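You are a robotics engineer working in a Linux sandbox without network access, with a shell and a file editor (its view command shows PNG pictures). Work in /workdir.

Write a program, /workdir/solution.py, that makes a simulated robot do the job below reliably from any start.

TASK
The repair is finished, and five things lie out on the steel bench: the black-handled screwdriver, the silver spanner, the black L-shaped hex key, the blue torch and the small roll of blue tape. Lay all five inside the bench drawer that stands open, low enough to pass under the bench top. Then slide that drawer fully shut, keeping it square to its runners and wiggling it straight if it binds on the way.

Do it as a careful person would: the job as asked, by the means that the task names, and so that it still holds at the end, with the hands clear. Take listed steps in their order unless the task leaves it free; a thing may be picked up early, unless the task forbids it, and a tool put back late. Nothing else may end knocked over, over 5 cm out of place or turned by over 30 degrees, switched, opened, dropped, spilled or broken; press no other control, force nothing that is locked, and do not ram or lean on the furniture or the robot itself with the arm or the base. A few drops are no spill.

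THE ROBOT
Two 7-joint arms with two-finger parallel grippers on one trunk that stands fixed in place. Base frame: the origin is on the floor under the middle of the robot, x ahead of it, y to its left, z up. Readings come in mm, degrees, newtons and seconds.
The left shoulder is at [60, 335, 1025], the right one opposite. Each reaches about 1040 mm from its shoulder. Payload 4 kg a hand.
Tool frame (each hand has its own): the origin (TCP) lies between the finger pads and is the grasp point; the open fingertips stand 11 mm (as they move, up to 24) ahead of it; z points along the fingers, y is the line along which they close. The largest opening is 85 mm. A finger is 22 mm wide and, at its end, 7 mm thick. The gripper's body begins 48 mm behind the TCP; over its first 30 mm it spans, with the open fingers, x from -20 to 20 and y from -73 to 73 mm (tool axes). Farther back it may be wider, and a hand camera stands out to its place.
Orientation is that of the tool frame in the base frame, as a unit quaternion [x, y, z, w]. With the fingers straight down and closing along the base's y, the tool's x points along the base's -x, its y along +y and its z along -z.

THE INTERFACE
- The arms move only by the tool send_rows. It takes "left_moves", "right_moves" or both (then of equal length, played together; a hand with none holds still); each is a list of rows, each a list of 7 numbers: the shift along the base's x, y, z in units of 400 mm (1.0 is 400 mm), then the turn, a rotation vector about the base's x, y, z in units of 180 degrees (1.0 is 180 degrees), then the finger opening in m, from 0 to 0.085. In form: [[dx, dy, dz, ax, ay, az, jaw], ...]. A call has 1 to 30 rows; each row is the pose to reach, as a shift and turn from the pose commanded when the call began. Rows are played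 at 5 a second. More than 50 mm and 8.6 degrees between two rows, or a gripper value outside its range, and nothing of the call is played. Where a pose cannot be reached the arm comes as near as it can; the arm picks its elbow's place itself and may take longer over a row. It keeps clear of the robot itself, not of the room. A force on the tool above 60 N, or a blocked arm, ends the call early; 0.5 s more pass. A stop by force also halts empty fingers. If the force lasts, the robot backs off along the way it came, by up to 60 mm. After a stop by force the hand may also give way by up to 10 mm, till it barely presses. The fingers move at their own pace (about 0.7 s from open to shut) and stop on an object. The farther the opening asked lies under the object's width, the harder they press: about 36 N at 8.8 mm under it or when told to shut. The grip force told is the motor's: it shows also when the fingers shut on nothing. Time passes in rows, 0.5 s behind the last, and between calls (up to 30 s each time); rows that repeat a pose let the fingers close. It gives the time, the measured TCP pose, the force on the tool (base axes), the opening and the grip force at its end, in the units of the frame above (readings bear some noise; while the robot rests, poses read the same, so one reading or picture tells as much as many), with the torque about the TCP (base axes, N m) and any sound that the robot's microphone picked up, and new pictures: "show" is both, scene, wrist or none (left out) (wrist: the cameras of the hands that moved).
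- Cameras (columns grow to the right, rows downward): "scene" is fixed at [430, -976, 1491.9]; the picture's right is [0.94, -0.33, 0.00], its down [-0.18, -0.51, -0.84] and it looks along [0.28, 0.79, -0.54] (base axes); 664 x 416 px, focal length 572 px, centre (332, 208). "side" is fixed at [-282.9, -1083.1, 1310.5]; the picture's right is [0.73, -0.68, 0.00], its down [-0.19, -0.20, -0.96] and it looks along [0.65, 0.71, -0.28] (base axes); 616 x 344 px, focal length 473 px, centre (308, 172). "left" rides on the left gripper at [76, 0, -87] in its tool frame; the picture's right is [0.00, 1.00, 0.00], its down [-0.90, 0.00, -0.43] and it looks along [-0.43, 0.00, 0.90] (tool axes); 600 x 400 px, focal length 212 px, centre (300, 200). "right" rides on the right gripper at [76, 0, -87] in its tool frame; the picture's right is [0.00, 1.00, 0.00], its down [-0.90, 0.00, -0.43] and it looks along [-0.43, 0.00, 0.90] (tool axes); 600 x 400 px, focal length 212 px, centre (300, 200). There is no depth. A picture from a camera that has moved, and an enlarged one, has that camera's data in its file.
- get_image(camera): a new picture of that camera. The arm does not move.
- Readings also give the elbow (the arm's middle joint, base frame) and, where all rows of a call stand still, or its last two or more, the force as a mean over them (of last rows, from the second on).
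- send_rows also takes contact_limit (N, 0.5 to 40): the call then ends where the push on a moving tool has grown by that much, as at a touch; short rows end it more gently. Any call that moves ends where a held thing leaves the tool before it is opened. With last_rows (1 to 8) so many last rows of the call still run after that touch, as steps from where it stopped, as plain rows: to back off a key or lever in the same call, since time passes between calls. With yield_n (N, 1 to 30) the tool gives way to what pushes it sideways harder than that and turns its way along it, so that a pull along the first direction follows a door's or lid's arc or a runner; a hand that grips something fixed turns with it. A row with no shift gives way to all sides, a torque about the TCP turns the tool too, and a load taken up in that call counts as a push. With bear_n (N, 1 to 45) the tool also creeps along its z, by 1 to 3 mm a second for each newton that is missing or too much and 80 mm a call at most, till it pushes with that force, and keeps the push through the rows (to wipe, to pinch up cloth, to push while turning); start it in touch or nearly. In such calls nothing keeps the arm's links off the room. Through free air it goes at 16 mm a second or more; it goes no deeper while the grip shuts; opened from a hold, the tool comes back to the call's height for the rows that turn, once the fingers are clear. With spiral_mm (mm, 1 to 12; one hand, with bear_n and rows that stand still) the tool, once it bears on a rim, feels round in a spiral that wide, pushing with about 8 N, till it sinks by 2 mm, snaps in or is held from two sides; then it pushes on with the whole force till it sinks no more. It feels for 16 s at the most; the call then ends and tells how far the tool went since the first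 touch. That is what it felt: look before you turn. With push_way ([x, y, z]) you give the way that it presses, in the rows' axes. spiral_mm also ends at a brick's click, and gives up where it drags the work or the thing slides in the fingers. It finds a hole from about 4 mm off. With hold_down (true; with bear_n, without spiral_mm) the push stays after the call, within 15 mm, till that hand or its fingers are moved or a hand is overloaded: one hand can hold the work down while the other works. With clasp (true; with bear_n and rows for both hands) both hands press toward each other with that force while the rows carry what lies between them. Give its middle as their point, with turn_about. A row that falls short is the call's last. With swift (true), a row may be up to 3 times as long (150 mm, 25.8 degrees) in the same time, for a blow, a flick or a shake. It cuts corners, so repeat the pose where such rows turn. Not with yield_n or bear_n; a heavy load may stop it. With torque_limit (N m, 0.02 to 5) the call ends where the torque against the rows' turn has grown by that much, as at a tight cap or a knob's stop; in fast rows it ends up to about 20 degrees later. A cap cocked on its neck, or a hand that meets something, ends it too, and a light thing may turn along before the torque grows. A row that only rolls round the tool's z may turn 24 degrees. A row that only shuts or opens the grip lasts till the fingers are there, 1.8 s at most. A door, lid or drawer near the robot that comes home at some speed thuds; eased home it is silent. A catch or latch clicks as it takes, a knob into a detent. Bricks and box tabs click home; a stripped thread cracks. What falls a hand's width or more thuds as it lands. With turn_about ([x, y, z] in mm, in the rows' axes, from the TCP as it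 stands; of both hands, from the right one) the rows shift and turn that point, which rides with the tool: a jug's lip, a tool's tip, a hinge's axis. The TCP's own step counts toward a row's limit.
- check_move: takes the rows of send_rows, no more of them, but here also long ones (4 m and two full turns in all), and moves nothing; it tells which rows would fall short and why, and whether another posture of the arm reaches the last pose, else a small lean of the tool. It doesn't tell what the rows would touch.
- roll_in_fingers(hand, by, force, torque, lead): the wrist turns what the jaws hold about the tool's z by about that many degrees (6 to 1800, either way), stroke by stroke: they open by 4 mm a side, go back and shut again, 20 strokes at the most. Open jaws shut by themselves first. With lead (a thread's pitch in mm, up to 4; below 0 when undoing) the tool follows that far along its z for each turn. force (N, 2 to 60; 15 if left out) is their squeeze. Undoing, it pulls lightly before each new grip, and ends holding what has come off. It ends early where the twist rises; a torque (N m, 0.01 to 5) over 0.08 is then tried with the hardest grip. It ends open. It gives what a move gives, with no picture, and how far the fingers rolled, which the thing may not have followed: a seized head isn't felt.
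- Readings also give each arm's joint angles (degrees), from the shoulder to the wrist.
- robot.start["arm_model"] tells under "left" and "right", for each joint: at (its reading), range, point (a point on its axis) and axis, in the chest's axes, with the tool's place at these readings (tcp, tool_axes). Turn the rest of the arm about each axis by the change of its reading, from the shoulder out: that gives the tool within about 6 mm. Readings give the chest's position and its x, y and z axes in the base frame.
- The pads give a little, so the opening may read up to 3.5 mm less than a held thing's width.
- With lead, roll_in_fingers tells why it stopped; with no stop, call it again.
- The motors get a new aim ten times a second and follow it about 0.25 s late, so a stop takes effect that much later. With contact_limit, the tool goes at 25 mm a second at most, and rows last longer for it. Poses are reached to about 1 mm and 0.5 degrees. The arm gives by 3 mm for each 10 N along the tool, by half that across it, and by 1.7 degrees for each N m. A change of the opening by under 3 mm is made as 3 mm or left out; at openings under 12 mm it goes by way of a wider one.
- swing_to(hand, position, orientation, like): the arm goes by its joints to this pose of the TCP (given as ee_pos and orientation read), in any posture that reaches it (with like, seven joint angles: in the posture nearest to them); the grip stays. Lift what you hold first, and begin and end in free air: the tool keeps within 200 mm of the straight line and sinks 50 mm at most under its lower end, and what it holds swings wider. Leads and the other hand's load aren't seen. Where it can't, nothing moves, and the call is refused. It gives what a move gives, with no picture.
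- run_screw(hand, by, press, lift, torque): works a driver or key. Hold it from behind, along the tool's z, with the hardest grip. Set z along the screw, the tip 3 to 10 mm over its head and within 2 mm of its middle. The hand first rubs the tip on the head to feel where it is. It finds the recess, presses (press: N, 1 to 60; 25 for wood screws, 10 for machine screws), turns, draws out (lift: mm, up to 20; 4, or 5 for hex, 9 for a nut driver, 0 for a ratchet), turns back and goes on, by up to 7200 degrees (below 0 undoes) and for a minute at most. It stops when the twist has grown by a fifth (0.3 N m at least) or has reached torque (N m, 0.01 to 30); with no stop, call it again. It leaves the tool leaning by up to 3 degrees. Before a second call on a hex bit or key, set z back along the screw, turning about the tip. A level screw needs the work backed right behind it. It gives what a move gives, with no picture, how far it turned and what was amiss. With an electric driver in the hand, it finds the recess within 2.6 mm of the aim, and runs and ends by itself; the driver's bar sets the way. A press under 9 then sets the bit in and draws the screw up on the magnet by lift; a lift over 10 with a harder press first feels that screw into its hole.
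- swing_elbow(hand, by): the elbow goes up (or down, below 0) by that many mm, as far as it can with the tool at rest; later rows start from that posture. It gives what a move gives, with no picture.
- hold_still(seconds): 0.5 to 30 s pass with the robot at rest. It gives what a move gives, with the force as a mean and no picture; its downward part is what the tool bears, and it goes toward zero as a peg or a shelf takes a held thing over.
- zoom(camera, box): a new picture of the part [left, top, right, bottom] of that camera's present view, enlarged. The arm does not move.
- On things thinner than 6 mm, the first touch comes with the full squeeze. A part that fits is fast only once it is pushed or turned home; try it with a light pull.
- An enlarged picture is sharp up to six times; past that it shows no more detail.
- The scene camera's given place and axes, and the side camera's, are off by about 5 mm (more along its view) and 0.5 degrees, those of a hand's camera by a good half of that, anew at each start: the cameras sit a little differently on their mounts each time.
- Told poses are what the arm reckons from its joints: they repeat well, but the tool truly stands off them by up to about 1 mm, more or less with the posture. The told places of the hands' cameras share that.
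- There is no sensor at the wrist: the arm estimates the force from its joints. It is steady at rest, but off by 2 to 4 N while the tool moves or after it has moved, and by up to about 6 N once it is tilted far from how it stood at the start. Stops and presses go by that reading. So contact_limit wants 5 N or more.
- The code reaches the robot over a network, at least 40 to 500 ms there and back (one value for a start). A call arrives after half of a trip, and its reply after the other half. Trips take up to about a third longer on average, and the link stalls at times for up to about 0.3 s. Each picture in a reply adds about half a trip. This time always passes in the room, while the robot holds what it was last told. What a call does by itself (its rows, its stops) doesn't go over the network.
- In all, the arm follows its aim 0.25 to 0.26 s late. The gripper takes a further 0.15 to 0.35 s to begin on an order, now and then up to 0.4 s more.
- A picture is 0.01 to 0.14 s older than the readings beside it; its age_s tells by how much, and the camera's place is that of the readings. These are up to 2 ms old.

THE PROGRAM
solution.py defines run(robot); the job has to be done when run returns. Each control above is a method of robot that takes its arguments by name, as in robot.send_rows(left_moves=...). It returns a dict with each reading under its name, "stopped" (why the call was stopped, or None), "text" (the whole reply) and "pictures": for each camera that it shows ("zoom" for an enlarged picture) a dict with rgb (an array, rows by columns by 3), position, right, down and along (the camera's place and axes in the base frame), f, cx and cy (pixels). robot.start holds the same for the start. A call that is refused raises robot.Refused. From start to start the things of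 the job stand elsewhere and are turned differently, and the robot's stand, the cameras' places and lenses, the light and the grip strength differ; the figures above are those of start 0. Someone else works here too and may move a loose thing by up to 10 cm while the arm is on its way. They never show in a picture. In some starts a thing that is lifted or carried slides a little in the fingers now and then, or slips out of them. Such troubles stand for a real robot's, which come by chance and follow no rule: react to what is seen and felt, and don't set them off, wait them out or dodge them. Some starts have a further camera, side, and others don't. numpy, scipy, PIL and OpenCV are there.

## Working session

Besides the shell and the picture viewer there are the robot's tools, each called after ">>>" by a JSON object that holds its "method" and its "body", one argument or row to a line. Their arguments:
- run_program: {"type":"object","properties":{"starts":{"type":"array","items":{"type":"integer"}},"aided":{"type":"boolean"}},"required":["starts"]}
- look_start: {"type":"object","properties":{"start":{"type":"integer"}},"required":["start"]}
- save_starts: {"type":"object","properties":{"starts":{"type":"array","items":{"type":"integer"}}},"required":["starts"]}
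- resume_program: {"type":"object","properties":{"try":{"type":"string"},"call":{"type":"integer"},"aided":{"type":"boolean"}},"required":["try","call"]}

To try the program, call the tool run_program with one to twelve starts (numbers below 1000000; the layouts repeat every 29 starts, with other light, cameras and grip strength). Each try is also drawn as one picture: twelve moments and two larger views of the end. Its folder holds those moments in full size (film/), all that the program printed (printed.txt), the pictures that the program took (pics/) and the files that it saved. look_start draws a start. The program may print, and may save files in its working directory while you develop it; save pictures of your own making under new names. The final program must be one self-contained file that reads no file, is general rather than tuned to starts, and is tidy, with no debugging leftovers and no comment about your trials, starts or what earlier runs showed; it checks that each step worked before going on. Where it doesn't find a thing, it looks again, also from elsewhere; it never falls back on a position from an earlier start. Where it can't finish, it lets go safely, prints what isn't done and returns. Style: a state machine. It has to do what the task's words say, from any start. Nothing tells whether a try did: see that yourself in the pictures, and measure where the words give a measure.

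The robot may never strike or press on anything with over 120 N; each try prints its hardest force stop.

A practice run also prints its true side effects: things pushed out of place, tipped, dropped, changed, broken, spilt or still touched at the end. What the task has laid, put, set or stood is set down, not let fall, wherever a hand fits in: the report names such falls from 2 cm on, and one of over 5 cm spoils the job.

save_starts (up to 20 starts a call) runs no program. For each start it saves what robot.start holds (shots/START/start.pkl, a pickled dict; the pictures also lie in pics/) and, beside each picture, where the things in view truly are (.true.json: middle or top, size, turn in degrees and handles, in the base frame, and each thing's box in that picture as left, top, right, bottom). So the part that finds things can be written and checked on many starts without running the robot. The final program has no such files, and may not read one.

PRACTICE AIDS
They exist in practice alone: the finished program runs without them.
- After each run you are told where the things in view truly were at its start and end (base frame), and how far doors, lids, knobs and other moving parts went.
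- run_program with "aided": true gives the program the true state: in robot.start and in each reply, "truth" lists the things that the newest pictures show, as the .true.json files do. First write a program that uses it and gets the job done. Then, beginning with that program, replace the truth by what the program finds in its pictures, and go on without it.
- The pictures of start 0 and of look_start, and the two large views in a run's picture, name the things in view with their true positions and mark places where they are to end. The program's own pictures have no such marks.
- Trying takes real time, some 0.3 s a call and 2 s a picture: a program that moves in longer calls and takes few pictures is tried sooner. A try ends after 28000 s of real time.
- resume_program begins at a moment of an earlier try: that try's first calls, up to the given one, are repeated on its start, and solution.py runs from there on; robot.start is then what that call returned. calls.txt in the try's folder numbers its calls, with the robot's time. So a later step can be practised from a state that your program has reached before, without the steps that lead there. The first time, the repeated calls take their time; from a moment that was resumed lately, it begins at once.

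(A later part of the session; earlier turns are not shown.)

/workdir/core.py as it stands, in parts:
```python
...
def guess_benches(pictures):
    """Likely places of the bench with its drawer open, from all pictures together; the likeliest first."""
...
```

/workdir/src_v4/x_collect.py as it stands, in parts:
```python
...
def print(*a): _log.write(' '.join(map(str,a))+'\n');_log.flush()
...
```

>>> {"method": "run_program", "body": {
  "starts": [1059,1060,1061,1062,1063,1064,1065,1066,1067,1068,1069,1070]
}}

```text
start 1059: the program ran to its end; ended at 525 s after 235 calls; force stops 0; side effects: none; picture: runs/043_start1059/film.png
truly, at the start (base frame, mm): hex key middle [765.0, -266.0, 803.0], turned -127.0 degrees; inside of the right bench drawer top [570.0, -48.0, 639.0], turned -90.0 degrees; cross screwdriver middle [835.0, 92.0, 815.0], turned 98.0 degrees; spanner middle [662.0, -68.0, 804.0], turned -85.0 degrees; insulating tape middle [946.0, 146.0, 809.0], turned 173.0 degrees; torch middle [940.0, -169.0, 822.0], turned 47.0 degrees; right bench drawer middle [468.0, -48.0, 673.0], slid to 260.0 (shut 0.0, open 340.0)
truly, at the end (base frame, mm): hex key middle [756.0, -186.0, 642.0], turned -90.0 degrees; cross screwdriver middle [693.0, -137.0, 654.0], turned 90.0 degrees; spanner middle [742.0, -30.0, 643.0], turned -89.0 degrees; insulating tape middle [739.0, 97.0, 648.0], turned 98.0 degrees; torch middle [681.0, 53.0, 661.0], turned 104.0 degrees; right bench drawer middle [728.0, -48.0, 673.0], slid to 0.0 (shut 0.0, open 340.0)
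truly, parts that move: right bench drawer slides from 0 (shut) to 340 (open) mm: 260 at the start, 0 to 260 on the way, 0 at the end; left bench drawer slides from 0 (shut) to 340 (open) mm: 0 at the start, 0 to 0 on the way, 0 at the end; tare button slides from 0 (shut) to 2 (open) mm: -0 at the start, -0 to -0 on the way, -0 at the end
All five things are in the drawer and it is shut.

start 1060: the program ran to its end; ended at 408 s after 188 calls; force stops 0; side effects: none; picture: runs/043_start1060/film.png
truly, at the start (base frame, mm): hex key middle [577.0, -227.0, 803.0], turned 20.0 degrees; inside of the right bench drawer top [520.0, 52.0, 639.0], turned -90.0 degrees; cross screwdriver middle [609.0, 335.0, 815.0], turned -34.0 degrees; spanner middle [566.0, -89.0, 804.0], turned 140.0 degrees; insulating tape middle [878.0, 135.0, 809.0], turned -98.0 degrees; torch middle [795.0, 101.0, 822.0], turned -95.0 degrees; right bench drawer middle [418.0, 52.0, 673.0], slid to 260.0 (shut 0.0, open 340.0)
truly, at the end (base frame, mm): hex key middle [708.0, -89.0, 642.0], turned -91.0 degrees; cross screwdriver middle [645.0, -45.0, 654.0], turned -89.0 degrees; spanner middle [693.0, 69.0, 643.0], turned 91.0 degrees; insulating tape middle [703.0, 192.0, 648.0], turned 150.0 degrees; torch middle [635.0, 164.0, 661.0], turned -91.0 degrees; right bench drawer middle [678.0, 52.0, 673.0], slid to 0.0 (shut 0.0, open 340.0)
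truly, parts that move: right bench drawer slides from 0 (shut) to 340 (open) mm: 260 at the start, -0 to 260.3 on the way, 0 at the end
All five things are in the drawer and it is shut.

start 1061: the program ran to its end; ended at 459 s after 199 calls; force stops 0; side effects: none; picture: runs/043_start1061/film.png
truly, at the start (base frame, mm): hex key middle [753.0, -133.0, 803.0], turned -57.0 degrees; inside of the right bench drawer top [670.0, 52.0, 639.0], turned -90.0 degrees; cross screwdriver middle [885.0, 419.0, 815.0], turned 8.0 degrees; spanner middle [707.0, 21.0, 804.0], turned 50.0 degrees; insulating tape middle [974.0, 234.0, 809.0], turned -139.0 degrees; torch middle [960.0, -95.0, 822.0], turned 53.0 degrees; right bench drawer middle [568.0, 52.0, 673.0], slid to 260.0 (shut 0.0, open 340.0)
truly, at the end (base frame, mm): hex key middle [831.0, -84.0, 642.0], turned 89.0 degrees; cross screwdriver middle [797.0, 149.0, 654.0], turned 90.0 degrees; spanner middle [844.0, 159.0, 643.0], turned 90.0 degrees; insulating tape middle [852.0, 9.0, 648.0], turned 72.0 degrees; torch middle [791.0, -68.0, 661.0], turned 104.0 degrees; right bench drawer middle [828.0, 52.0, 673.0], slid to 0.0 (shut 0.0, open 340.0)
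truly, parts that move: right bench drawer slides from 0 (shut) to 340 (open) mm: 260 at the start, 0 to 260 on the way, 0 at the end; tare button slides from 0 (shut) to 2 (open) mm: -0 at the start, -0 to -0 on the way, -0 at the end
All five things are in the drawer and it is shut.

start 1062: the program ran to its end; ended at 499 s after 210 calls; force stops 0; side effects: none; picture: runs/043_start1062/film.png
truly, at the start (base frame, mm): hex key middle [788.0, -210.0, 803.0], turned -169.0 degrees; inside of the right bench drawer top [620.0, 2.0, 639.0], turned -90.0 degrees; cross screwdriver middle [677.0, 232.0, 815.0], turned 83.0 degrees; spanner middle [708.0, -54.0, 804.0], turned 80.0 degrees; insulating tape middle [970.0, 88.0, 809.0], turned 162.0 degrees; torch middle [949.0, -213.0, 822.0], turned 154.0 degrees; right bench drawer middle [518.0, 2.0, 673.0], slid to 260.0 (shut 0.0, open 340.0)
truly, at the end (base frame, mm): hex key middle [807.0, -141.0, 642.0], turned -91.0 degrees; cross screwdriver middle [746.0, 94.0, 654.0], turned 90.0 degrees; spanner middle [794.0, 105.0, 643.0], turned 90.0 degrees; insulating tape middle [798.0, -39.0, 648.0], turned -19.0 degrees; torch middle [742.0, -102.0, 661.0], turned -91.0 degrees; right bench drawer middle [778.0, 2.0, 673.0], slid to 0.0 (shut 0.0, open 340.0)
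truly, parts that move: right bench drawer slides from 0 (shut) to 340 (open) mm: 260 at the start, -0 to 260 on the way, 0 at the end; left bench drawer slides from 0 (shut) to 340 (open) mm: 0 at the start, 0 to 0 on the way, 0 at the end
All five things are in the drawer and it is shut.

start 1063: the program ran to its end; ended at 402 s after 179 calls; force stops 0; side effects: none; picture: runs/043_start1063/film.png
truly, at the start (base frame, mm): hex key middle [696.0, -17.0, 803.0], turned -94.0 degrees; inside of the right bench drawer top [520.0, 102.0, 639.0], turned -90.0 degrees; cross screwdriver middle [644.0, 521.0, 815.0], turned -60.0 degrees; spanner middle [595.0, 129.0, 804.0], turned -72.0 degrees; insulating tape middle [856.0, 362.0, 809.0], turned 76.0 degrees; torch middle [721.0, -143.0, 822.0], turned 148.0 degrees; right bench drawer middle [418.0, 102.0, 673.0], slid to 260.0 (shut 0.0, open 340.0)
truly, at the end (base frame, mm): hex key middle [710.0, 157.0, 642.0], turned -90.0 degrees; cross screwdriver middle [646.0, 189.0, 654.0], turned -92.0 degrees; spanner middle [692.0, 0.0, 643.0], turned -90.0 degrees; insulating tape middle [715.0, 246.0, 648.0], turned 14.0 degrees; torch middle [644.0, 1.0, 661.0], turned -90.0 degrees; right bench drawer middle [678.0, 102.0, 673.0], slid to -0.0 (shut 0.0, open 340.0)
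truly, parts that move: right bench drawer slides from 0 (shut) to 340 (open) mm: 260 at the start, 0 to 260 on the way, -0 at the end; tare button slides from 0 (shut) to 2 (open) mm: -0 at the start, -0 to -0 on the way, -0 at the end
All five things are in the drawer and it is shut.

start 1064: the program ran to its end; ended at 435 s after 190 calls; force stops 0; side effects: none; picture: runs/043_start1064/film.png
truly, at the start (base frame, mm): hex key middle [562.0, -278.0, 803.0], turned -148.0 degrees; inside of the right bench drawer top [470.0, -48.0, 639.0], turned -90.0 degrees; cross screwdriver middle [561.0, 182.0, 815.0], turned -157.0 degrees; spanner middle [487.0, -121.0, 804.0], turned -74.0 degrees; insulating tape middle [875.0, 114.0, 809.0], turned 146.0 degrees; torch middle [752.0, -55.0, 822.0], turned 166.0 degrees; right bench drawer middle [368.0, -48.0, 673.0], slid to 260.0 (shut 0.0, open 340.0)
truly, at the end (base frame, mm): hex key middle [656.0, 88.0, 642.0], turned -91.0 degrees; cross screwdriver middle [594.0, -133.0, 654.0], turned 91.0 degrees; spanner middle [643.0, -65.0, 643.0], turned -90.0 degrees; insulating tape middle [667.0, -193.0, 648.0], turned -153.0 degrees; torch middle [594.0, 67.0, 661.0], turned -91.0 degrees; right bench drawer middle [628.0, -48.0, 673.0], slid to 0.0 (shut 0.0, open 340.0)
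truly, parts that move: right bench drawer slides from 0 (shut) to 340 (open) mm: 260 at the start, -0 to 260 on the way, 0 at the end; left bench drawer slides from 0 (shut) to 340 (open) mm: 0 at the start, 0 to 0 on the way, 0 at the end
All five things are in the drawer and it is shut.

start 1065: the program ran to its end; ended at 453 s after 206 calls; force stops 0; side effects: none; picture: runs/043_start1065/film.png
truly, at the start (base frame, mm): hex key middle [875.0, -223.0, 803.0], turned -21.0 degrees; inside of the right bench drawer top [620.0, 2.0, 639.0], turned -90.0 degrees; cross screwdriver middle [853.0, 52.0, 815.0], turned 118.0 degrees; spanner middle [679.0, 68.0, 804.0], turned 6.0 degrees; insulating tape middle [864.0, 264.0, 809.0], turned -134.0 degrees; torch middle [720.0, -280.0, 822.0], turned 104.0 degrees; right bench drawer middle [518.0, 2.0, 673.0], slid to 260.0 (shut 0.0, open 340.0)
truly, at the end (base frame, mm): hex key middle [821.0, -143.0, 642.0], turned -135.0 degrees; cross screwdriver middle [744.0, 96.0, 654.0], turned 91.0 degrees; spanner middle [797.0, 20.0, 643.0], turned -89.0 degrees; insulating tape middle [808.0, 157.0, 648.0], turned -89.0 degrees; torch middle [744.0, -96.0, 661.0], turned -91.0 degrees; right bench drawer middle [778.0, 2.0, 673.0], slid to 0.0 (shut 0.0, open 340.0)
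truly, parts that move: right bench drawer slides from 0 (shut) to 340 (open) mm: 260 at the start, -0 to 260 on the way, 0 at the end
All five things are in the drawer and it is shut.

start 1066: the program ran to its end; ended at 483 s after 214 calls; force stops 0; side effects: none; picture: runs/043_start1066/film.png
truly, at the start (base frame, mm): hex key middle [678.0, -353.0, 803.0], turned -21.0 degrees; inside of the right bench drawer top [570.0, -48.0, 639.0], turned -90.0 degrees; cross screwdriver middle [605.0, 389.0, 815.0], turned 109.0 degrees; spanner middle [624.0, -154.0, 804.0], turned -129.0 degrees; insulating tape middle [977.0, 121.0, 809.0], turned 156.0 degrees; torch middle [797.0, -255.0, 822.0], turned 100.0 degrees; right bench drawer middle [468.0, -48.0, 673.0], slid to 260.0 (shut 0.0, open 340.0)
truly, at the end (base frame, mm): hex key middle [764.0, -192.0, 642.0], turned -90.0 degrees; cross screwdriver middle [697.0, -134.0, 654.0], turned 90.0 degrees; spanner middle [746.0, -28.0, 643.0], turned -90.0 degrees; insulating tape middle [737.0, 104.0, 648.0], turned 81.0 degrees; torch middle [684.0, 51.0, 661.0], turned 105.0 degrees; right bench drawer middle [728.0, -48.0, 673.0], slid to 0.1 (shut 0.0, open 340.0)
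truly, parts that move: right bench drawer slides from 0 (shut) to 340 (open) mm: 260 at the start, -0 to 260 on the way, 0.1 at the end; left bench drawer slides from 0 (shut) to 340 (open) mm: 0 at the start, 0 to 0 on the way, 0 at the end
All five things are in the drawer and it is shut.

start 1067: the program ran to its end; ended at 427 s after 175 calls; force stops 0; side effects: none; picture: runs/043_start1067/film.png
truly, at the start (base frame, mm): hex key middle [810.0, -380.0, 803.0], turned 2.0 degrees; inside of the right bench drawer top [570.0, -48.0, 639.0], turned -90.0 degrees; cross screwdriver middle [719.0, 244.0, 815.0], turned -32.0 degrees; spanner middle [591.0, -73.0, 804.0], turned 103.0 degrees; insulating tape middle [655.0, 96.0, 809.0], turned 24.0 degrees; torch middle [738.0, -68.0, 822.0], turned 143.0 degrees; right bench drawer middle [468.0, -48.0, 673.0], slid to 260.0 (shut 0.0, open 340.0)
truly, at the end (base frame, mm): hex key middle [758.0, -185.0, 642.0], turned -90.0 degrees; cross screwdriver middle [698.0, -142.0, 654.0], turned -91.0 degrees; spanner middle [743.0, -28.0, 643.0], turned 91.0 degrees; insulating tape middle [737.0, 104.0, 648.0], turned -50.0 degrees; torch middle [683.0, 51.0, 661.0], turned 105.0 degrees; right bench drawer middle [728.0, -48.0, 673.0], slid to 0.0 (shut 0.0, open 340.0)
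truly, parts that move: right bench drawer slides from 0 (shut) to 340 (open) mm: 260 at the start, -0 to 260 on the way, 0 at the end
All five things are in the drawer and it is shut.

start 1068: the program ran to its end; ended at 427 s after 166 calls; force stops 0; side effects: none; picture: runs/043_start1068/film.png
truly, at the start (base frame, mm): hex key middle [751.0, -185.0, 803.0], turned 172.0 degrees; inside of the right bench drawer top [470.0, -48.0, 639.0], turned -90.0 degrees; cross screwdriver middle [584.0, 286.0, 815.0], turned 54.0 degrees; spanner middle [507.0, -134.0, 804.0], turned 84.0 degrees; insulating tape middle [859.0, 185.0, 809.0], turned 170.0 degrees; torch middle [843.0, -4.0, 822.0], turned 151.0 degrees; right bench drawer middle [368.0, -48.0, 673.0], slid to 260.0 (shut 0.0, open 340.0)
truly, at the end (base frame, mm): hex key middle [659.0, -186.0, 642.0], turned -90.0 degrees; cross screwdriver middle [601.0, -145.0, 654.0], turned -88.0 degrees; spanner middle [643.0, -26.0, 643.0], turned 91.0 degrees; insulating tape middle [655.0, 106.0, 648.0], turned -128.0 degrees; torch middle [600.0, 62.0, 661.0], turned -90.0 degrees; right bench drawer middle [628.0, -48.0, 673.0], slid to 0.0 (shut 0.0, open 340.0)
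truly, parts that move: right bench drawer slides from 0 (shut) to 340 (open) mm: 260 at the start, 0 to 260 on the way, 0 at the end; left bench drawer slides from 0 (shut) to 340 (open) mm: 0 at the start, 0 to 0 on the way, 0 at the end
All five things are in the drawer and it is shut.

start 1069: the program ran to its end; ended at 502 s after 202 calls; force stops 0; side effects: none; picture: runs/043_start1069/film.png
truly, at the start (base frame, mm): hex key middle [754.0, -327.0, 803.0], turned 75.0 degrees; inside of the right bench drawer top [670.0, -48.0, 639.0], turned -90.0 degrees; cross screwdriver middle [796.0, 348.0, 815.0], turned 67.0 degrees; spanner middle [745.0, 141.0, 804.0], turned -99.0 degrees; insulating tape middle [831.0, -27.0, 809.0], turned -129.0 degrees; torch middle [1020.0, -180.0, 822.0], turned -178.0 degrees; right bench drawer middle [568.0, -48.0, 673.0], slid to 260.0 (shut 0.0, open 340.0)
truly, at the end (base frame, mm): hex key middle [861.0, 99.0, 642.0], turned -90.0 degrees; cross screwdriver middle [799.0, 38.0, 654.0], turned -91.0 degrees; spanner middle [845.0, -68.0, 643.0], turned -89.0 degrees; insulating tape middle [838.0, -199.0, 648.0], turned -48.0 degrees; torch middle [790.0, -143.0, 661.0], turned -106.0 degrees; right bench drawer middle [828.0, -48.0, 673.0], slid to 0.0 (shut 0.0, open 340.0)
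truly, parts that move: right bench drawer slides from 0 (shut) to 340 (open) mm: 260 at the start, 0 to 260 on the way, 0 at the end
All five things are in the drawer and it is shut.

start 1070: the program ran to its end; ended at 463 s after 199 calls; force stops 0; side effects: none; picture: runs/043_start1070/film.png
truly, at the start (base frame, mm): hex key middle [811.0, -95.0, 803.0], turned 125.0 degrees; inside of the right bench drawer top [620.0, 2.0, 639.0], turned -90.0 degrees; cross screwdriver middle [769.0, 305.0, 815.0], turned 128.0 degrees; spanner middle [682.0, -257.0, 804.0], turned 38.0 degrees; insulating tape middle [866.0, 130.0, 809.0], turned 6.0 degrees; torch middle [956.0, -168.0, 822.0], turned 166.0 degrees; right bench drawer middle [518.0, 2.0, 673.0], slid to 260.0 (shut 0.0, open 340.0)
truly, at the end (base frame, mm): hex key middle [813.0, -140.0, 642.0], turned -91.0 degrees; cross screwdriver middle [745.0, 102.0, 654.0], turned 90.0 degrees; spanner middle [794.0, 25.0, 643.0], turned 90.0 degrees; insulating tape middle [808.0, 148.0, 648.0], turned -115.0 degrees; torch middle [742.0, -91.0, 661.0], turned -91.0 degrees; right bench drawer middle [778.0, 2.0, 673.0], slid to 0.0 (shut 0.0, open 340.0)
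truly, parts that move: right bench drawer slides from 0 (shut) to 340 (open) mm: 260 at the start, 0 to 260 on the way, 0 at the end
All five things are in the drawer and it is shut.
```

View /workdir/runs/043_start1069/film.png

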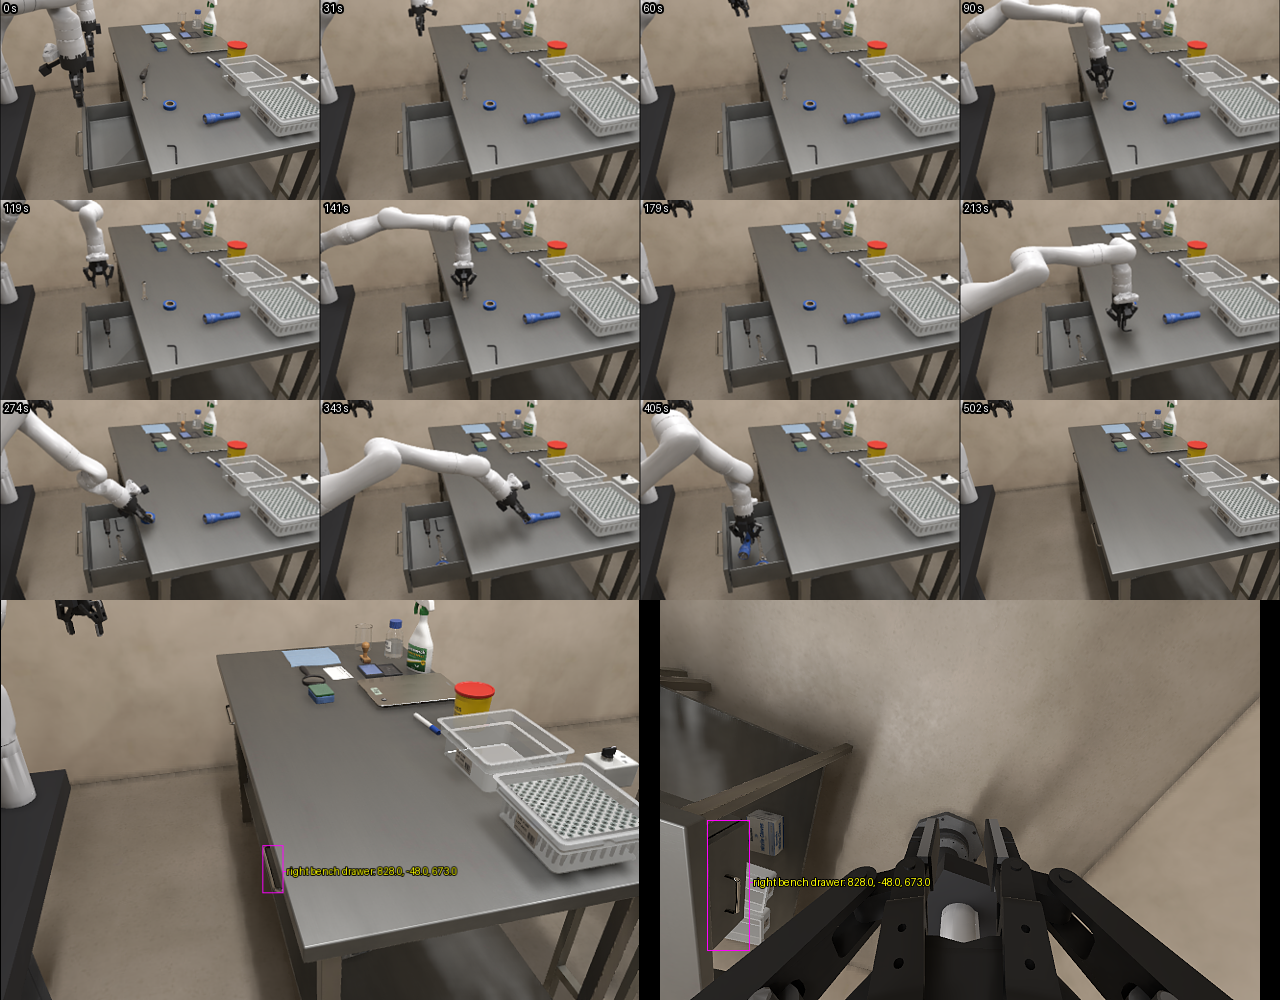

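>>> {"method": "run_program", "body": {
  "starts": [1071,1072,1073,1074,1075,1076,1077,1078,1079,1080,1081,1082]
}}

```text
start 1071: the program ran to its end; ended at 337 s after 150 calls; force stops 0; side effects: none; picture: runs/044_start1071/film.png
truly, at the start (base frame, mm): hex key middle [456.0, -672.0, 803.0], turned 23.0 degrees; inside of the right bench drawer top [546.0, -472.0, 639.0], turned -135.0 degrees; cross screwdriver middle [848.0, -421.0, 815.0], turned -31.0 degrees; spanner middle [675.0, -664.0, 804.0], turned 178.0 degrees; insulating tape middle [582.0, -561.0, 809.0], turned -165.0 degrees; torch middle [546.0, -850.0, 822.0], turned -150.0 degrees; right bench drawer middle [474.0, -400.0, 673.0], slid to 260.0 (shut 0.0, open 340.0)
truly, at the end (base frame, mm): hex key middle [558.0, -676.0, 642.0], turned 45.0 degrees; cross screwdriver middle [701.0, -492.0, 654.0], turned 47.0 degrees; spanner middle [742.0, -523.0, 643.0], turned -134.0 degrees; insulating tape middle [650.0, -627.0, 648.0], turned -30.0 degrees; torch middle [547.0, -647.0, 661.0], turned 59.0 degrees; right bench drawer middle [658.0, -584.0, 673.0], slid to 0.0 (shut 0.0, open 340.0)
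truly, parts that move: right bench drawer slides from 0 (shut) to 340 (open) mm: 260 at the start, -0 to 260 on the way, 0 at the end
All five things are in the drawer and it is shut.

start 1072: the program ran to its end; ended at 352 s after 157 calls; force stops 0; side effects: none; picture: runs/044_start1072/film.png
truly, at the start (base frame, mm): hex key middle [565.0, -255.0, 803.0], turned -29.0 degrees; inside of the right bench drawer top [470.0, -48.0, 639.0], turned -90.0 degrees; cross screwdriver middle [518.0, 322.0, 815.0], turned -51.0 degrees; spanner middle [679.0, -100.0, 804.0], turned 72.0 degrees; insulating tape middle [564.0, 112.0, 809.0], turned 165.0 degrees; torch middle [759.0, -296.0, 822.0], turned -161.0 degrees; right bench drawer middle [368.0, -48.0, 673.0], slid to 260.0 (shut 0.0, open 340.0)
truly, at the end (base frame, mm): hex key middle [661.0, -186.0, 642.0], turned -90.0 degrees; cross screwdriver middle [594.0, -139.0, 654.0], turned -90.0 degrees; spanner middle [646.0, -32.0, 643.0], turned 91.0 degrees; insulating tape middle [641.0, 100.0, 648.0], turned 30.0 degrees; torch middle [594.0, 35.0, 661.0], turned 115.0 degrees; right bench drawer middle [628.0, -48.0, 673.0], slid to 0.0 (shut 0.0, open 340.0)
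truly, parts that move: right bench drawer slides from 0 (shut) to 340 (open) mm: 260 at the start, 0 to 260 on the way, 0 at the end; tare button slides from 0 (shut) to 2 (open) mm: -0 at the start, -0 to -0 on the way, -0 at the end
All five things are in the drawer and it is shut.

start 1073: the program ran to its end; ended at 483 s after 241 calls; force stops 0; side effects: none; picture: runs/044_start1073/film.png
truly, at the start (base frame, mm): hex key middle [772.0, -339.0, 803.0], turned 117.0 degrees; inside of the right bench drawer top [670.0, -48.0, 639.0], turned -90.0 degrees; cross screwdriver middle [900.0, 219.0, 815.0], turned -82.0 degrees; spanner middle [707.0, 35.0, 804.0], turned -60.0 degrees; insulating tape middle [752.0, 197.0, 809.0], turned 30.0 degrees; torch middle [969.0, -189.0, 822.0], turned 165.0 degrees; right bench drawer middle [568.0, -48.0, 673.0], slid to 260.0 (shut 0.0, open 340.0)
truly, at the end (base frame, mm): hex key middle [861.0, -188.0, 642.0], turned -90.0 degrees; cross screwdriver middle [793.0, 38.0, 654.0], turned -90.0 degrees; spanner middle [845.0, -31.0, 643.0], turned -89.0 degrees; insulating tape middle [864.0, 95.0, 648.0], turned -4.0 degrees; torch middle [791.0, -151.0, 661.0], turned -91.0 degrees; right bench drawer middle [828.0, -48.0, 673.0], slid to 0.0 (shut 0.0, open 340.0)
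truly, parts that move: right bench drawer slides from 0 (shut) to 340 (open) mm: 260 at the start, 0 to 260 on the way, 0 at the end; left bench drawer slides from 0 (shut) to 340 (open) mm: 0 at the start, 0 to 0 on the way, 0 at the end
The hex key slipped out of the fingers.
All five things are in the drawer and it is shut.

start 1074: the program ran to its end; ended at 427 s after 191 calls; force stops 0; side effects: none; picture: runs/044_start1074/film.png
truly, at the start (base frame, mm): hex key middle [784.0, -236.0, 803.0], turned -94.0 degrees; inside of the right bench drawer top [520.0, 2.0, 639.0], turned -90.0 degrees; cross screwdriver middle [587.0, 334.0, 815.0], turned -3.0 degrees; spanner middle [614.0, -141.0, 804.0], turned 100.0 degrees; insulating tape middle [761.0, 239.0, 809.0], turned -5.0 degrees; torch middle [894.0, -96.0, 822.0], turned 15.0 degrees; right bench drawer middle [418.0, 2.0, 673.0], slid to 260.0 (shut 0.0, open 340.0)
truly, at the end (base frame, mm): hex key middle [710.0, -132.0, 642.0], turned -89.0 degrees; cross screwdriver middle [646.0, -88.0, 654.0], turned -92.0 degrees; spanner middle [694.0, 25.0, 643.0], turned 91.0 degrees; insulating tape middle [694.0, 156.0, 648.0], turned 87.0 degrees; torch middle [630.0, 121.0, 661.0], turned 105.0 degrees; right bench drawer middle [678.0, 2.0, 673.0], slid to 0.1 (shut 0.0, open 340.0)
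truly, parts that move: right bench drawer slides from 0 (shut) to 340 (open) mm: 260 at the start, 0 to 260 on the way, 0.1 at the end; tare button slides from 0 (shut) to 2 (open) mm: -0 at the start, -0 to -0 on the way, -0 at the end; left bench drawer slides from 0 (shut) to 340 (open) mm: 0 at the start, 0 to 0 on the way, 0 at the end
All five things are in the drawer and it is shut.

start 1075: the program ran to its end; ended at 429 s after 207 calls; force stops 0; side effects: none; picture: runs/044_start1075/film.png
truly, at the start (base frame, mm): hex key middle [669.0, -418.0, 803.0], turned -42.0 degrees; inside of the right bench drawer top [570.0, -148.0, 639.0], turned -90.0 degrees; cross screwdriver middle [803.0, 145.0, 815.0], turned 97.0 degrees; spanner middle [661.0, -183.0, 804.0], turned -87.0 degrees; insulating tape middle [812.0, -47.0, 809.0], turned -38.0 degrees; torch middle [930.0, -138.0, 822.0], turned 69.0 degrees; right bench drawer middle [468.0, -148.0, 673.0], slid to 260.0 (shut 0.0, open 340.0)
truly, at the end (base frame, mm): hex key middle [764.0, -291.0, 642.0], turned -90.0 degrees; cross screwdriver middle [699.0, -231.0, 654.0], turned 91.0 degrees; spanner middle [747.0, -133.0, 643.0], turned -89.0 degrees; insulating tape middle [757.0, 7.0, 648.0], turned -8.0 degrees; torch middle [689.0, -42.0, 658.0], turned 86.0 degrees; right bench drawer middle [728.0, -148.0, 673.0], slid to 0.0 (shut 0.0, open 340.0)
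truly, parts that move: right bench drawer slides from 0 (shut) to 340 (open) mm: 260 at the start, 0 to 260 on the way, 0 at the end; left bench drawer slides from 0 (shut) to 340 (open) mm: 0 at the start, 0 to 0 on the way, 0 at the end; tare button slides from 0 (shut) to 2 (open) mm: -0 at the start, -0 to -0 on the way, -0 at the end
The hex key slipped out of the fingers.
The torch slipped out of the fingers.
The torch slipped out of the fingers.
All five things are in the drawer and it is shut.

start 1076: the program ran to its end; ended at 150 s after 69 calls; force stops 0; side effects: none; picture: runs/044_start1076/film.png
truly, at the start (base frame, mm): hex key middle [734.0, -258.0, 803.0], turned -117.0 degrees; inside of the right bench drawer top [470.0, -48.0, 639.0], turned -90.0 degrees; cross screwdriver middle [655.0, -14.0, 815.0], turned 11.0 degrees; spanner middle [502.0, -82.0, 804.0], turned 77.0 degrees; insulating tape middle [627.0, 233.0, 809.0], turned -41.0 degrees; torch middle [836.0, -13.0, 822.0], turned -95.0 degrees; right bench drawer middle [368.0, -48.0, 673.0], slid to 260.0 (shut 0.0, open 340.0)
truly, at the end (base frame, mm): hex key middle [734.0, -258.0, 803.0], turned -117.0 degrees; inside of the right bench drawer top [470.0, -48.0, 639.0], turned -90.0 degrees; cross screwdriver middle [655.0, -14.0, 815.0], turned 11.0 degrees; spanner middle [502.0, -82.0, 804.0], turned 77.0 degrees; insulating tape middle [627.0, 233.0, 809.0], turned -41.0 degrees; torch middle [836.0, -13.0, 822.0], turned -95.0 degrees; right bench drawer middle [368.0, -48.0, 673.0], slid to 260.0 (shut 0.0, open 340.0)
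truly, parts that move: right bench drawer slides from 0 (shut) to 340 (open) mm: 260 at the start, 260 to 260 on the way, 260 at the end
Not done: the screwdriver is not in the drawer; the spanner is not in the drawer; the hex key is not in the drawer; the tape is not in the drawer; the torch is not in the drawer; the drawer is not shut.

start 1077: the program ran to its end; ended at 492 s after 236 calls; force stops 0; side effects: none; picture: runs/044_start1077/film.png
truly, at the start (base frame, mm): hex key middle [589.0, -316.0, 803.0], turned 6.0 degrees; inside of the right bench drawer top [520.0, 2.0, 639.0], turned -90.0 degrees; cross screwdriver middle [610.0, 353.0, 815.0], turned 124.0 degrees; spanner middle [620.0, -17.0, 804.0], turned -150.0 degrees; insulating tape middle [765.0, 22.0, 809.0], turned 127.0 degrees; torch middle [809.0, -194.0, 822.0], turned 172.0 degrees; right bench drawer middle [418.0, 2.0, 673.0], slid to 260.0 (shut 0.0, open 340.0)
truly, at the end (base frame, mm): hex key middle [712.0, 144.0, 642.0], turned -90.0 degrees; cross screwdriver middle [645.0, -82.0, 654.0], turned 91.0 degrees; spanner middle [693.0, -12.0, 643.0], turned 91.0 degrees; insulating tape middle [712.0, -139.0, 648.0], turned 156.0 degrees; torch middle [645.0, 103.0, 661.0], turned 89.0 degrees; right bench drawer middle [678.0, 2.0, 673.0], slid to 0.0 (shut 0.0, open 340.0)
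truly, parts that move: right bench drawer slides from 0 (shut) to 340 (open) mm: 260 at the start, 0 to 260 on the way, 0 at the end
The spanner slipped out of the fingers.
The hex key slipped out of the fingers.
The hex key slipped out of the fingers.
The tape slipped out of the fingers.
All five things are in the drawer and it is shut.

start 1078: the program ran to its end; ended at 401 s after 175 calls; force stops 0; side effects: none; picture: runs/044_start1078/film.png
truly, at the start (base frame, mm): hex key middle [656.0, -265.0, 803.0], turned -92.0 degrees; inside of the right bench drawer top [620.0, 2.0, 639.0], turned -90.0 degrees; cross screwdriver middle [746.0, 340.0, 815.0], turned -9.0 degrees; spanner middle [853.0, -190.0, 804.0], turned 35.0 degrees; insulating tape middle [834.0, 115.0, 809.0], turned 63.0 degrees; torch middle [845.0, -23.0, 822.0], turned -177.0 degrees; right bench drawer middle [518.0, 2.0, 673.0], slid to 260.0 (shut 0.0, open 340.0)
truly, at the end (base frame, mm): hex key middle [811.0, -139.0, 642.0], turned -90.0 degrees; cross screwdriver middle [747.0, 88.0, 654.0], turned -90.0 degrees; spanner middle [793.0, 19.0, 643.0], turned 91.0 degrees; insulating tape middle [805.0, 145.0, 648.0], turned -75.0 degrees; torch middle [748.0, -108.0, 661.0], turned -90.0 degrees; right bench drawer middle [778.0, 2.0, 673.0], slid to 0.0 (shut 0.0, open 340.0)
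truly, parts that move: right bench drawer slides from 0 (shut) to 340 (open) mm: 260 at the start, 0 to 260 on the way, 0 at the end
All five things are in the drawer and it is shut.

start 1079: the program ran to its end; ended at 401 s after 176 calls; force stops 0; side effects: none; picture: runs/044_start1079/film.png
truly, at the start (base frame, mm): hex key middle [607.0, -364.0, 803.0], turned 150.0 degrees; inside of the right bench drawer top [470.0, -48.0, 639.0], turned -90.0 degrees; cross screwdriver middle [733.0, 141.0, 815.0], turned 98.0 degrees; spanner middle [521.0, -138.0, 804.0], turned 87.0 degrees; insulating tape middle [629.0, 225.0, 809.0], turned -47.0 degrees; torch middle [798.0, -104.0, 822.0], turned 102.0 degrees; right bench drawer middle [368.0, -48.0, 673.0], slid to 260.0 (shut 0.0, open 340.0)
truly, at the end (base frame, mm): hex key middle [661.0, -187.0, 642.0], turned -90.0 degrees; cross screwdriver middle [594.0, -144.0, 654.0], turned -89.0 degrees; spanner middle [644.0, -27.0, 643.0], turned 91.0 degrees; insulating tape middle [641.0, 100.0, 648.0], turned -123.0 degrees; torch middle [580.0, 44.0, 661.0], turned 105.0 degrees; right bench drawer middle [628.0, -48.0, 673.0], slid to -0.0 (shut 0.0, open 340.0)
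truly, parts that move: right bench drawer slides from 0 (shut) to 340 (open) mm: 260 at the start, -0 to 260 on the way, -0 at the end; left bench drawer slides from 0 (shut) to 340 (open) mm: 0 at the start, 0 to 0 on the way, 0 at the end
All five things are in the drawer and it is shut.

start 1080: the program ran to its end; ended at 433 s after 187 calls; force stops 0; side effects: none; picture: runs/044_start1080/film.png
truly, at the start (base frame, mm): hex key middle [597.0, -238.0, 803.0], turned 9.0 degrees; inside of the right bench drawer top [570.0, 52.0, 639.0], turned -90.0 degrees; cross screwdriver middle [690.0, 353.0, 815.0], turned 58.0 degrees; spanner middle [623.0, 101.0, 804.0], turned -166.0 degrees; insulating tape middle [876.0, 263.0, 809.0], turned -18.0 degrees; torch middle [784.0, -37.0, 822.0], turned 177.0 degrees; right bench drawer middle [468.0, 52.0, 673.0], slid to 260.0 (shut 0.0, open 340.0)
truly, at the end (base frame, mm): hex key middle [732.0, -87.0, 642.0], turned 89.0 degrees; cross screwdriver middle [702.0, 143.0, 654.0], turned -88.0 degrees; spanner middle [743.0, 78.0, 643.0], turned 91.0 degrees; insulating tape middle [767.0, 196.0, 648.0], turned 104.0 degrees; torch middle [683.0, -54.0, 661.0], turned -77.0 degrees; right bench drawer middle [728.0, 52.0, 673.0], slid to 0.0 (shut 0.0, open 340.0)
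truly, parts that move: right bench drawer slides from 0 (shut) to 340 (open) mm: 260 at the start, -0 to 260 on the way, 0 at the end
All five things are in the drawer and it is shut.

start 1081: the program ran to its end; ended at 377 s after 170 calls; force stops 0; side effects: none; picture: runs/044_start1081/film.png
truly, at the start (base frame, mm): hex key middle [723.0, -301.0, 803.0], turned 3.0 degrees; inside of the right bench drawer top [520.0, 2.0, 639.0], turned -90.0 degrees; cross screwdriver middle [699.0, 89.0, 815.0], turned -7.0 degrees; spanner middle [595.0, -74.0, 804.0], turned 104.0 degrees; insulating tape middle [667.0, 206.0, 809.0], turned 33.0 degrees; torch middle [740.0, -62.0, 822.0], turned -112.0 degrees; right bench drawer middle [418.0, 2.0, 673.0], slid to 260.0 (shut 0.0, open 340.0)
truly, at the end (base frame, mm): hex key middle [684.0, 142.0, 642.0], turned 90.0 degrees; cross screwdriver middle [645.0, -87.0, 654.0], turned -89.0 degrees; spanner middle [695.0, -11.0, 643.0], turned 91.0 degrees; insulating tape middle [712.0, -138.0, 648.0], turned -55.0 degrees; torch middle [641.0, 121.0, 661.0], turned -91.0 degrees; right bench drawer middle [678.0, 2.0, 673.0], slid to 0.0 (shut 0.0, open 340.0)
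truly, parts that move: right bench drawer slides from 0 (shut) to 340 (open) mm: 260 at the start, 0 to 260 on the way, 0 at the end
All five things are in the drawer and it is shut.

start 1082: the program ran to its end; ended at 337 s after 151 calls; force stops 0; side effects: none; picture: runs/044_start1082/film.png
truly, at the start (base frame, mm): hex key middle [683.0, 350.0, 803.0], turned -10.0 degrees; inside of the right bench drawer top [543.0, 405.0, 639.0], turned -45.0 degrees; cross screwdriver middle [391.0, 748.0, 815.0], turned 116.0 degrees; spanner middle [616.0, 589.0, 804.0], turned 25.0 degrees; insulating tape middle [776.0, 611.0, 809.0], turned -30.0 degrees; torch middle [887.0, 389.0, 822.0], turned 115.0 degrees; right bench drawer middle [471.0, 333.0, 673.0], slid to 260.0 (shut 0.0, open 340.0)
truly, at the end (base frame, mm): hex key middle [581.0, 638.0, 642.0], turned -45.0 degrees; cross screwdriver middle [702.0, 429.0, 654.0], turned -44.0 degrees; spanner middle [739.0, 459.0, 643.0], turned -44.0 degrees; insulating tape middle [640.0, 551.0, 648.0], turned -90.0 degrees; torch middle [559.0, 565.0, 661.0], turned 121.0 degrees; right bench drawer middle [655.0, 517.0, 673.0], slid to -0.0 (shut 0.0, open 340.0); sponge middle [254.0, 1103.0, 816.0]
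truly, parts that move: right bench drawer slides from 0 (shut) to 340 (open) mm: 260 at the start, -0 to 260 on the way, -0 at the end
All five things are in the drawer and it is shut.
```

```bash
cd /workdir && md5sum solution.py && ls runs/044_start1076 runs/044_start1076/pics | head -80 && cut -c1-150 runs/044_start1076/calls.txt | head -75
```

```text
d1ac5dba3e7daf801e44b07a62b3339b  solution.py
runs/044_start1076:
calls.txt
film
film.png
pics
printed.txt
solution.py

runs/044_start1076/pics:
000_left.json
000_left.png
000_right.json
000_right.png
000_scene.json
000_scene.png
000_side.json
000_side.png
007_left.json
007_left.png
011_left.json
011_left.png
015_left.json
015_left.png
017_left.json
017_left.png
023_scene.json
023_scene.png
024_right.json
024_right.png
025_left.json
025_left.png
026_side.json
026_side.png
031_left.json
031_left.png
035_left.json
035_left.png
039_left.json
039_left.png
041_left.json
041_left.png
046_scene.json
046_scene.png
047_right.json
047_right.png
048_left.json
048_left.png
049_side.json
049_side.png
053_left.json
053_left.png
057_left.json
057_left.png
061_left.json
061_left.png
063_left.json
063_left.png
067_scene.json
067_scene.png
068_right.json
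068_right.png
069_left.json
069_left.png
070_side.json
070_side.png
074_left.json
074_left.png
078_left.json
078_left.png
082_left.json
082_left.png
084_left.json
084_left.png
1 4.6 s send_rows
2 8.5 s send_rows
3 12.9 s send_rows
4 17.2 s send_rows
5 17.4 s get_image
6 20.9 s send_rows
7 23.9 s send_rows
8 24.1 s get_image
9 27.8 s send_rows
10 30.8 s send_rows
11 31.0 s get_image
12 32.5 s send_rows
13 32.8 s get_image
14 36.4 s send_rows
15 39.6 s send_rows
16 43.1 s send_rows
17 43.2 s get_image
18 43.4 s get_image
19 43.8 s get_image
20 44.0 s get_image
21 48.1 s send_rows
22 51.0 s send_rows
23 53.9 s send_rows
24 54.0 s get_image
25 57.5 s send_rows
26 60.9 s send_rows
27 61.1 s get_image
28 64.7 s send_rows
29 67.8 s send_rows
30 67.9 s get_image
31 69.6 s send_rows
32 69.8 s get_image
33 74.7 s send_rows
34 78.1 s send_rows
35 78.3 s get_image
36 78.6 s get_image
37 78.8 s get_image
38 79.0 s get_image
39 83.2 s send_rows
40 87.2 s send_rows
41 87.4 s get_image
42 90.8 s send_rows
43 93.9 s send_rows
44 94.1 s get_image
45 97.6 s send_rows
46 100.7 s send_rows
47 100.8 s get_image
48 104.0 s send_rows
49 104.1 s get_image
50 108.0 s send_rows
51 113.2 s send_rows
52 113.4 s get_image
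53 113.7 s get_image
54 113.9 s get_image
55 114.1 s get_image
56 120.0 s send_rows
57 123.5 s send_rows
58 123.7 s get_image
59 127.3 s send_rows
60 130.4 s send_rows
61 130.5 s get_image
62 134.0 s send_rows
63 137.2 s send_rows
64 137.4 s get_image
65 139.3 s send_rows
66 139.4 s get_image
67 143.3 s send_rows
68 146.7 s send_rows
69 150.0 s send_rows
```

View /workdir/runs/044_start1076/film.png

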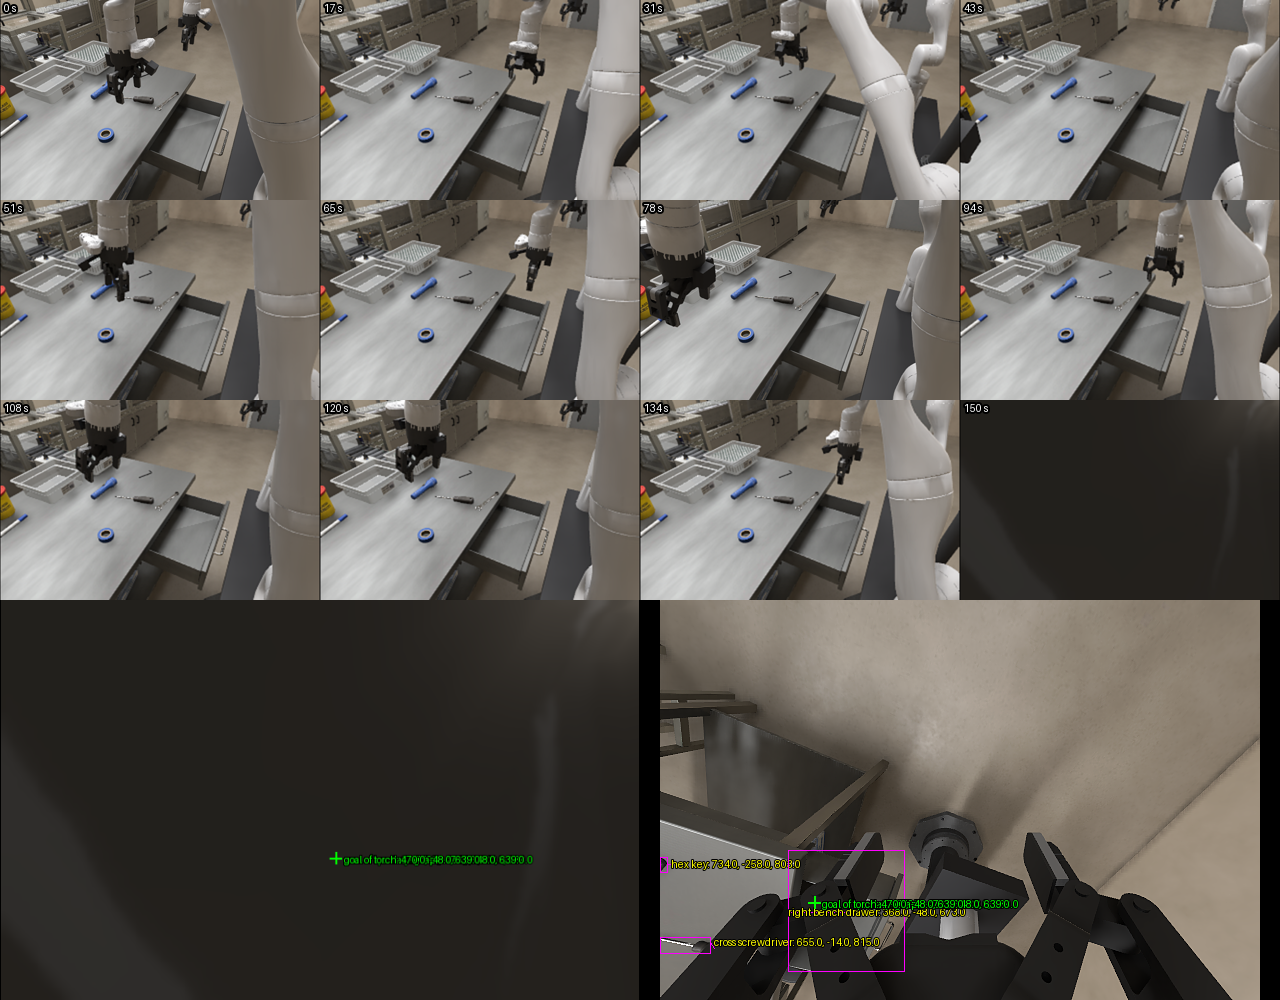

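```bash
cd /workdir && cat runs/044_start1076/pics/007_left.json; echo; cat > e23.py <<'E'
import sys, json, glob, numpy as np
from PIL import Image
from core import *
np.set_printoptions(suppress=True, precision=2)
def load(p):
    j=json.load(open(p+'.json'))
    d={k:(np.array(v,float) if isinstance(v,list) and k in('position','right','down','along') else v) for k,v in j.items()}
    d['rgb']=np.array(Image.open(p+'.png').convert('RGB'))
    return d
if __name__=='__main__':
    D='runs/044_start1076/pics/'
    for grp in (['000_scene','000_right','000_left','000_side'],['023_scene','024_right','025_left','026_side'],['046_scene','047_right','048_left','049_side'],['067_scene','068_right','069_left','070_side']):
        g=guess_benches({n[4:]:load(D+n) for n in grp})
        print([(f.origin[:2].round(),f.yaw) for f in g])
E
python3 e23.py
```

```text
{"position": [342.8, 23.2, 1073.6], "right": [1.0, -0.0004, 0.0019], "down": [-0.0011, -0.9038, 0.428], "along": [0.0016, -0.428, -0.9038], "f": 211.9, "cx": 300.0, "cy": 200.0, "age_s": 0.036}
[(array([452., -44.]), 0.0), (array([684., -52.]), 1.5), (array([ 684., -116.]), 1.5)]
[(array([452., -44.]), 0.0), (array([380., -44.]), 1.5), (array([ 444., -108.]), -1.5)]
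[(array([452., -44.]), 1.5), (array([380., -44.]), 1.5), (array([684., -44.]), 1.5)]
[(array([452., -44.]), 1.5), (array([ 452., -108.]), -1.5), (array([ 452., -212.]), -1.5)]
```

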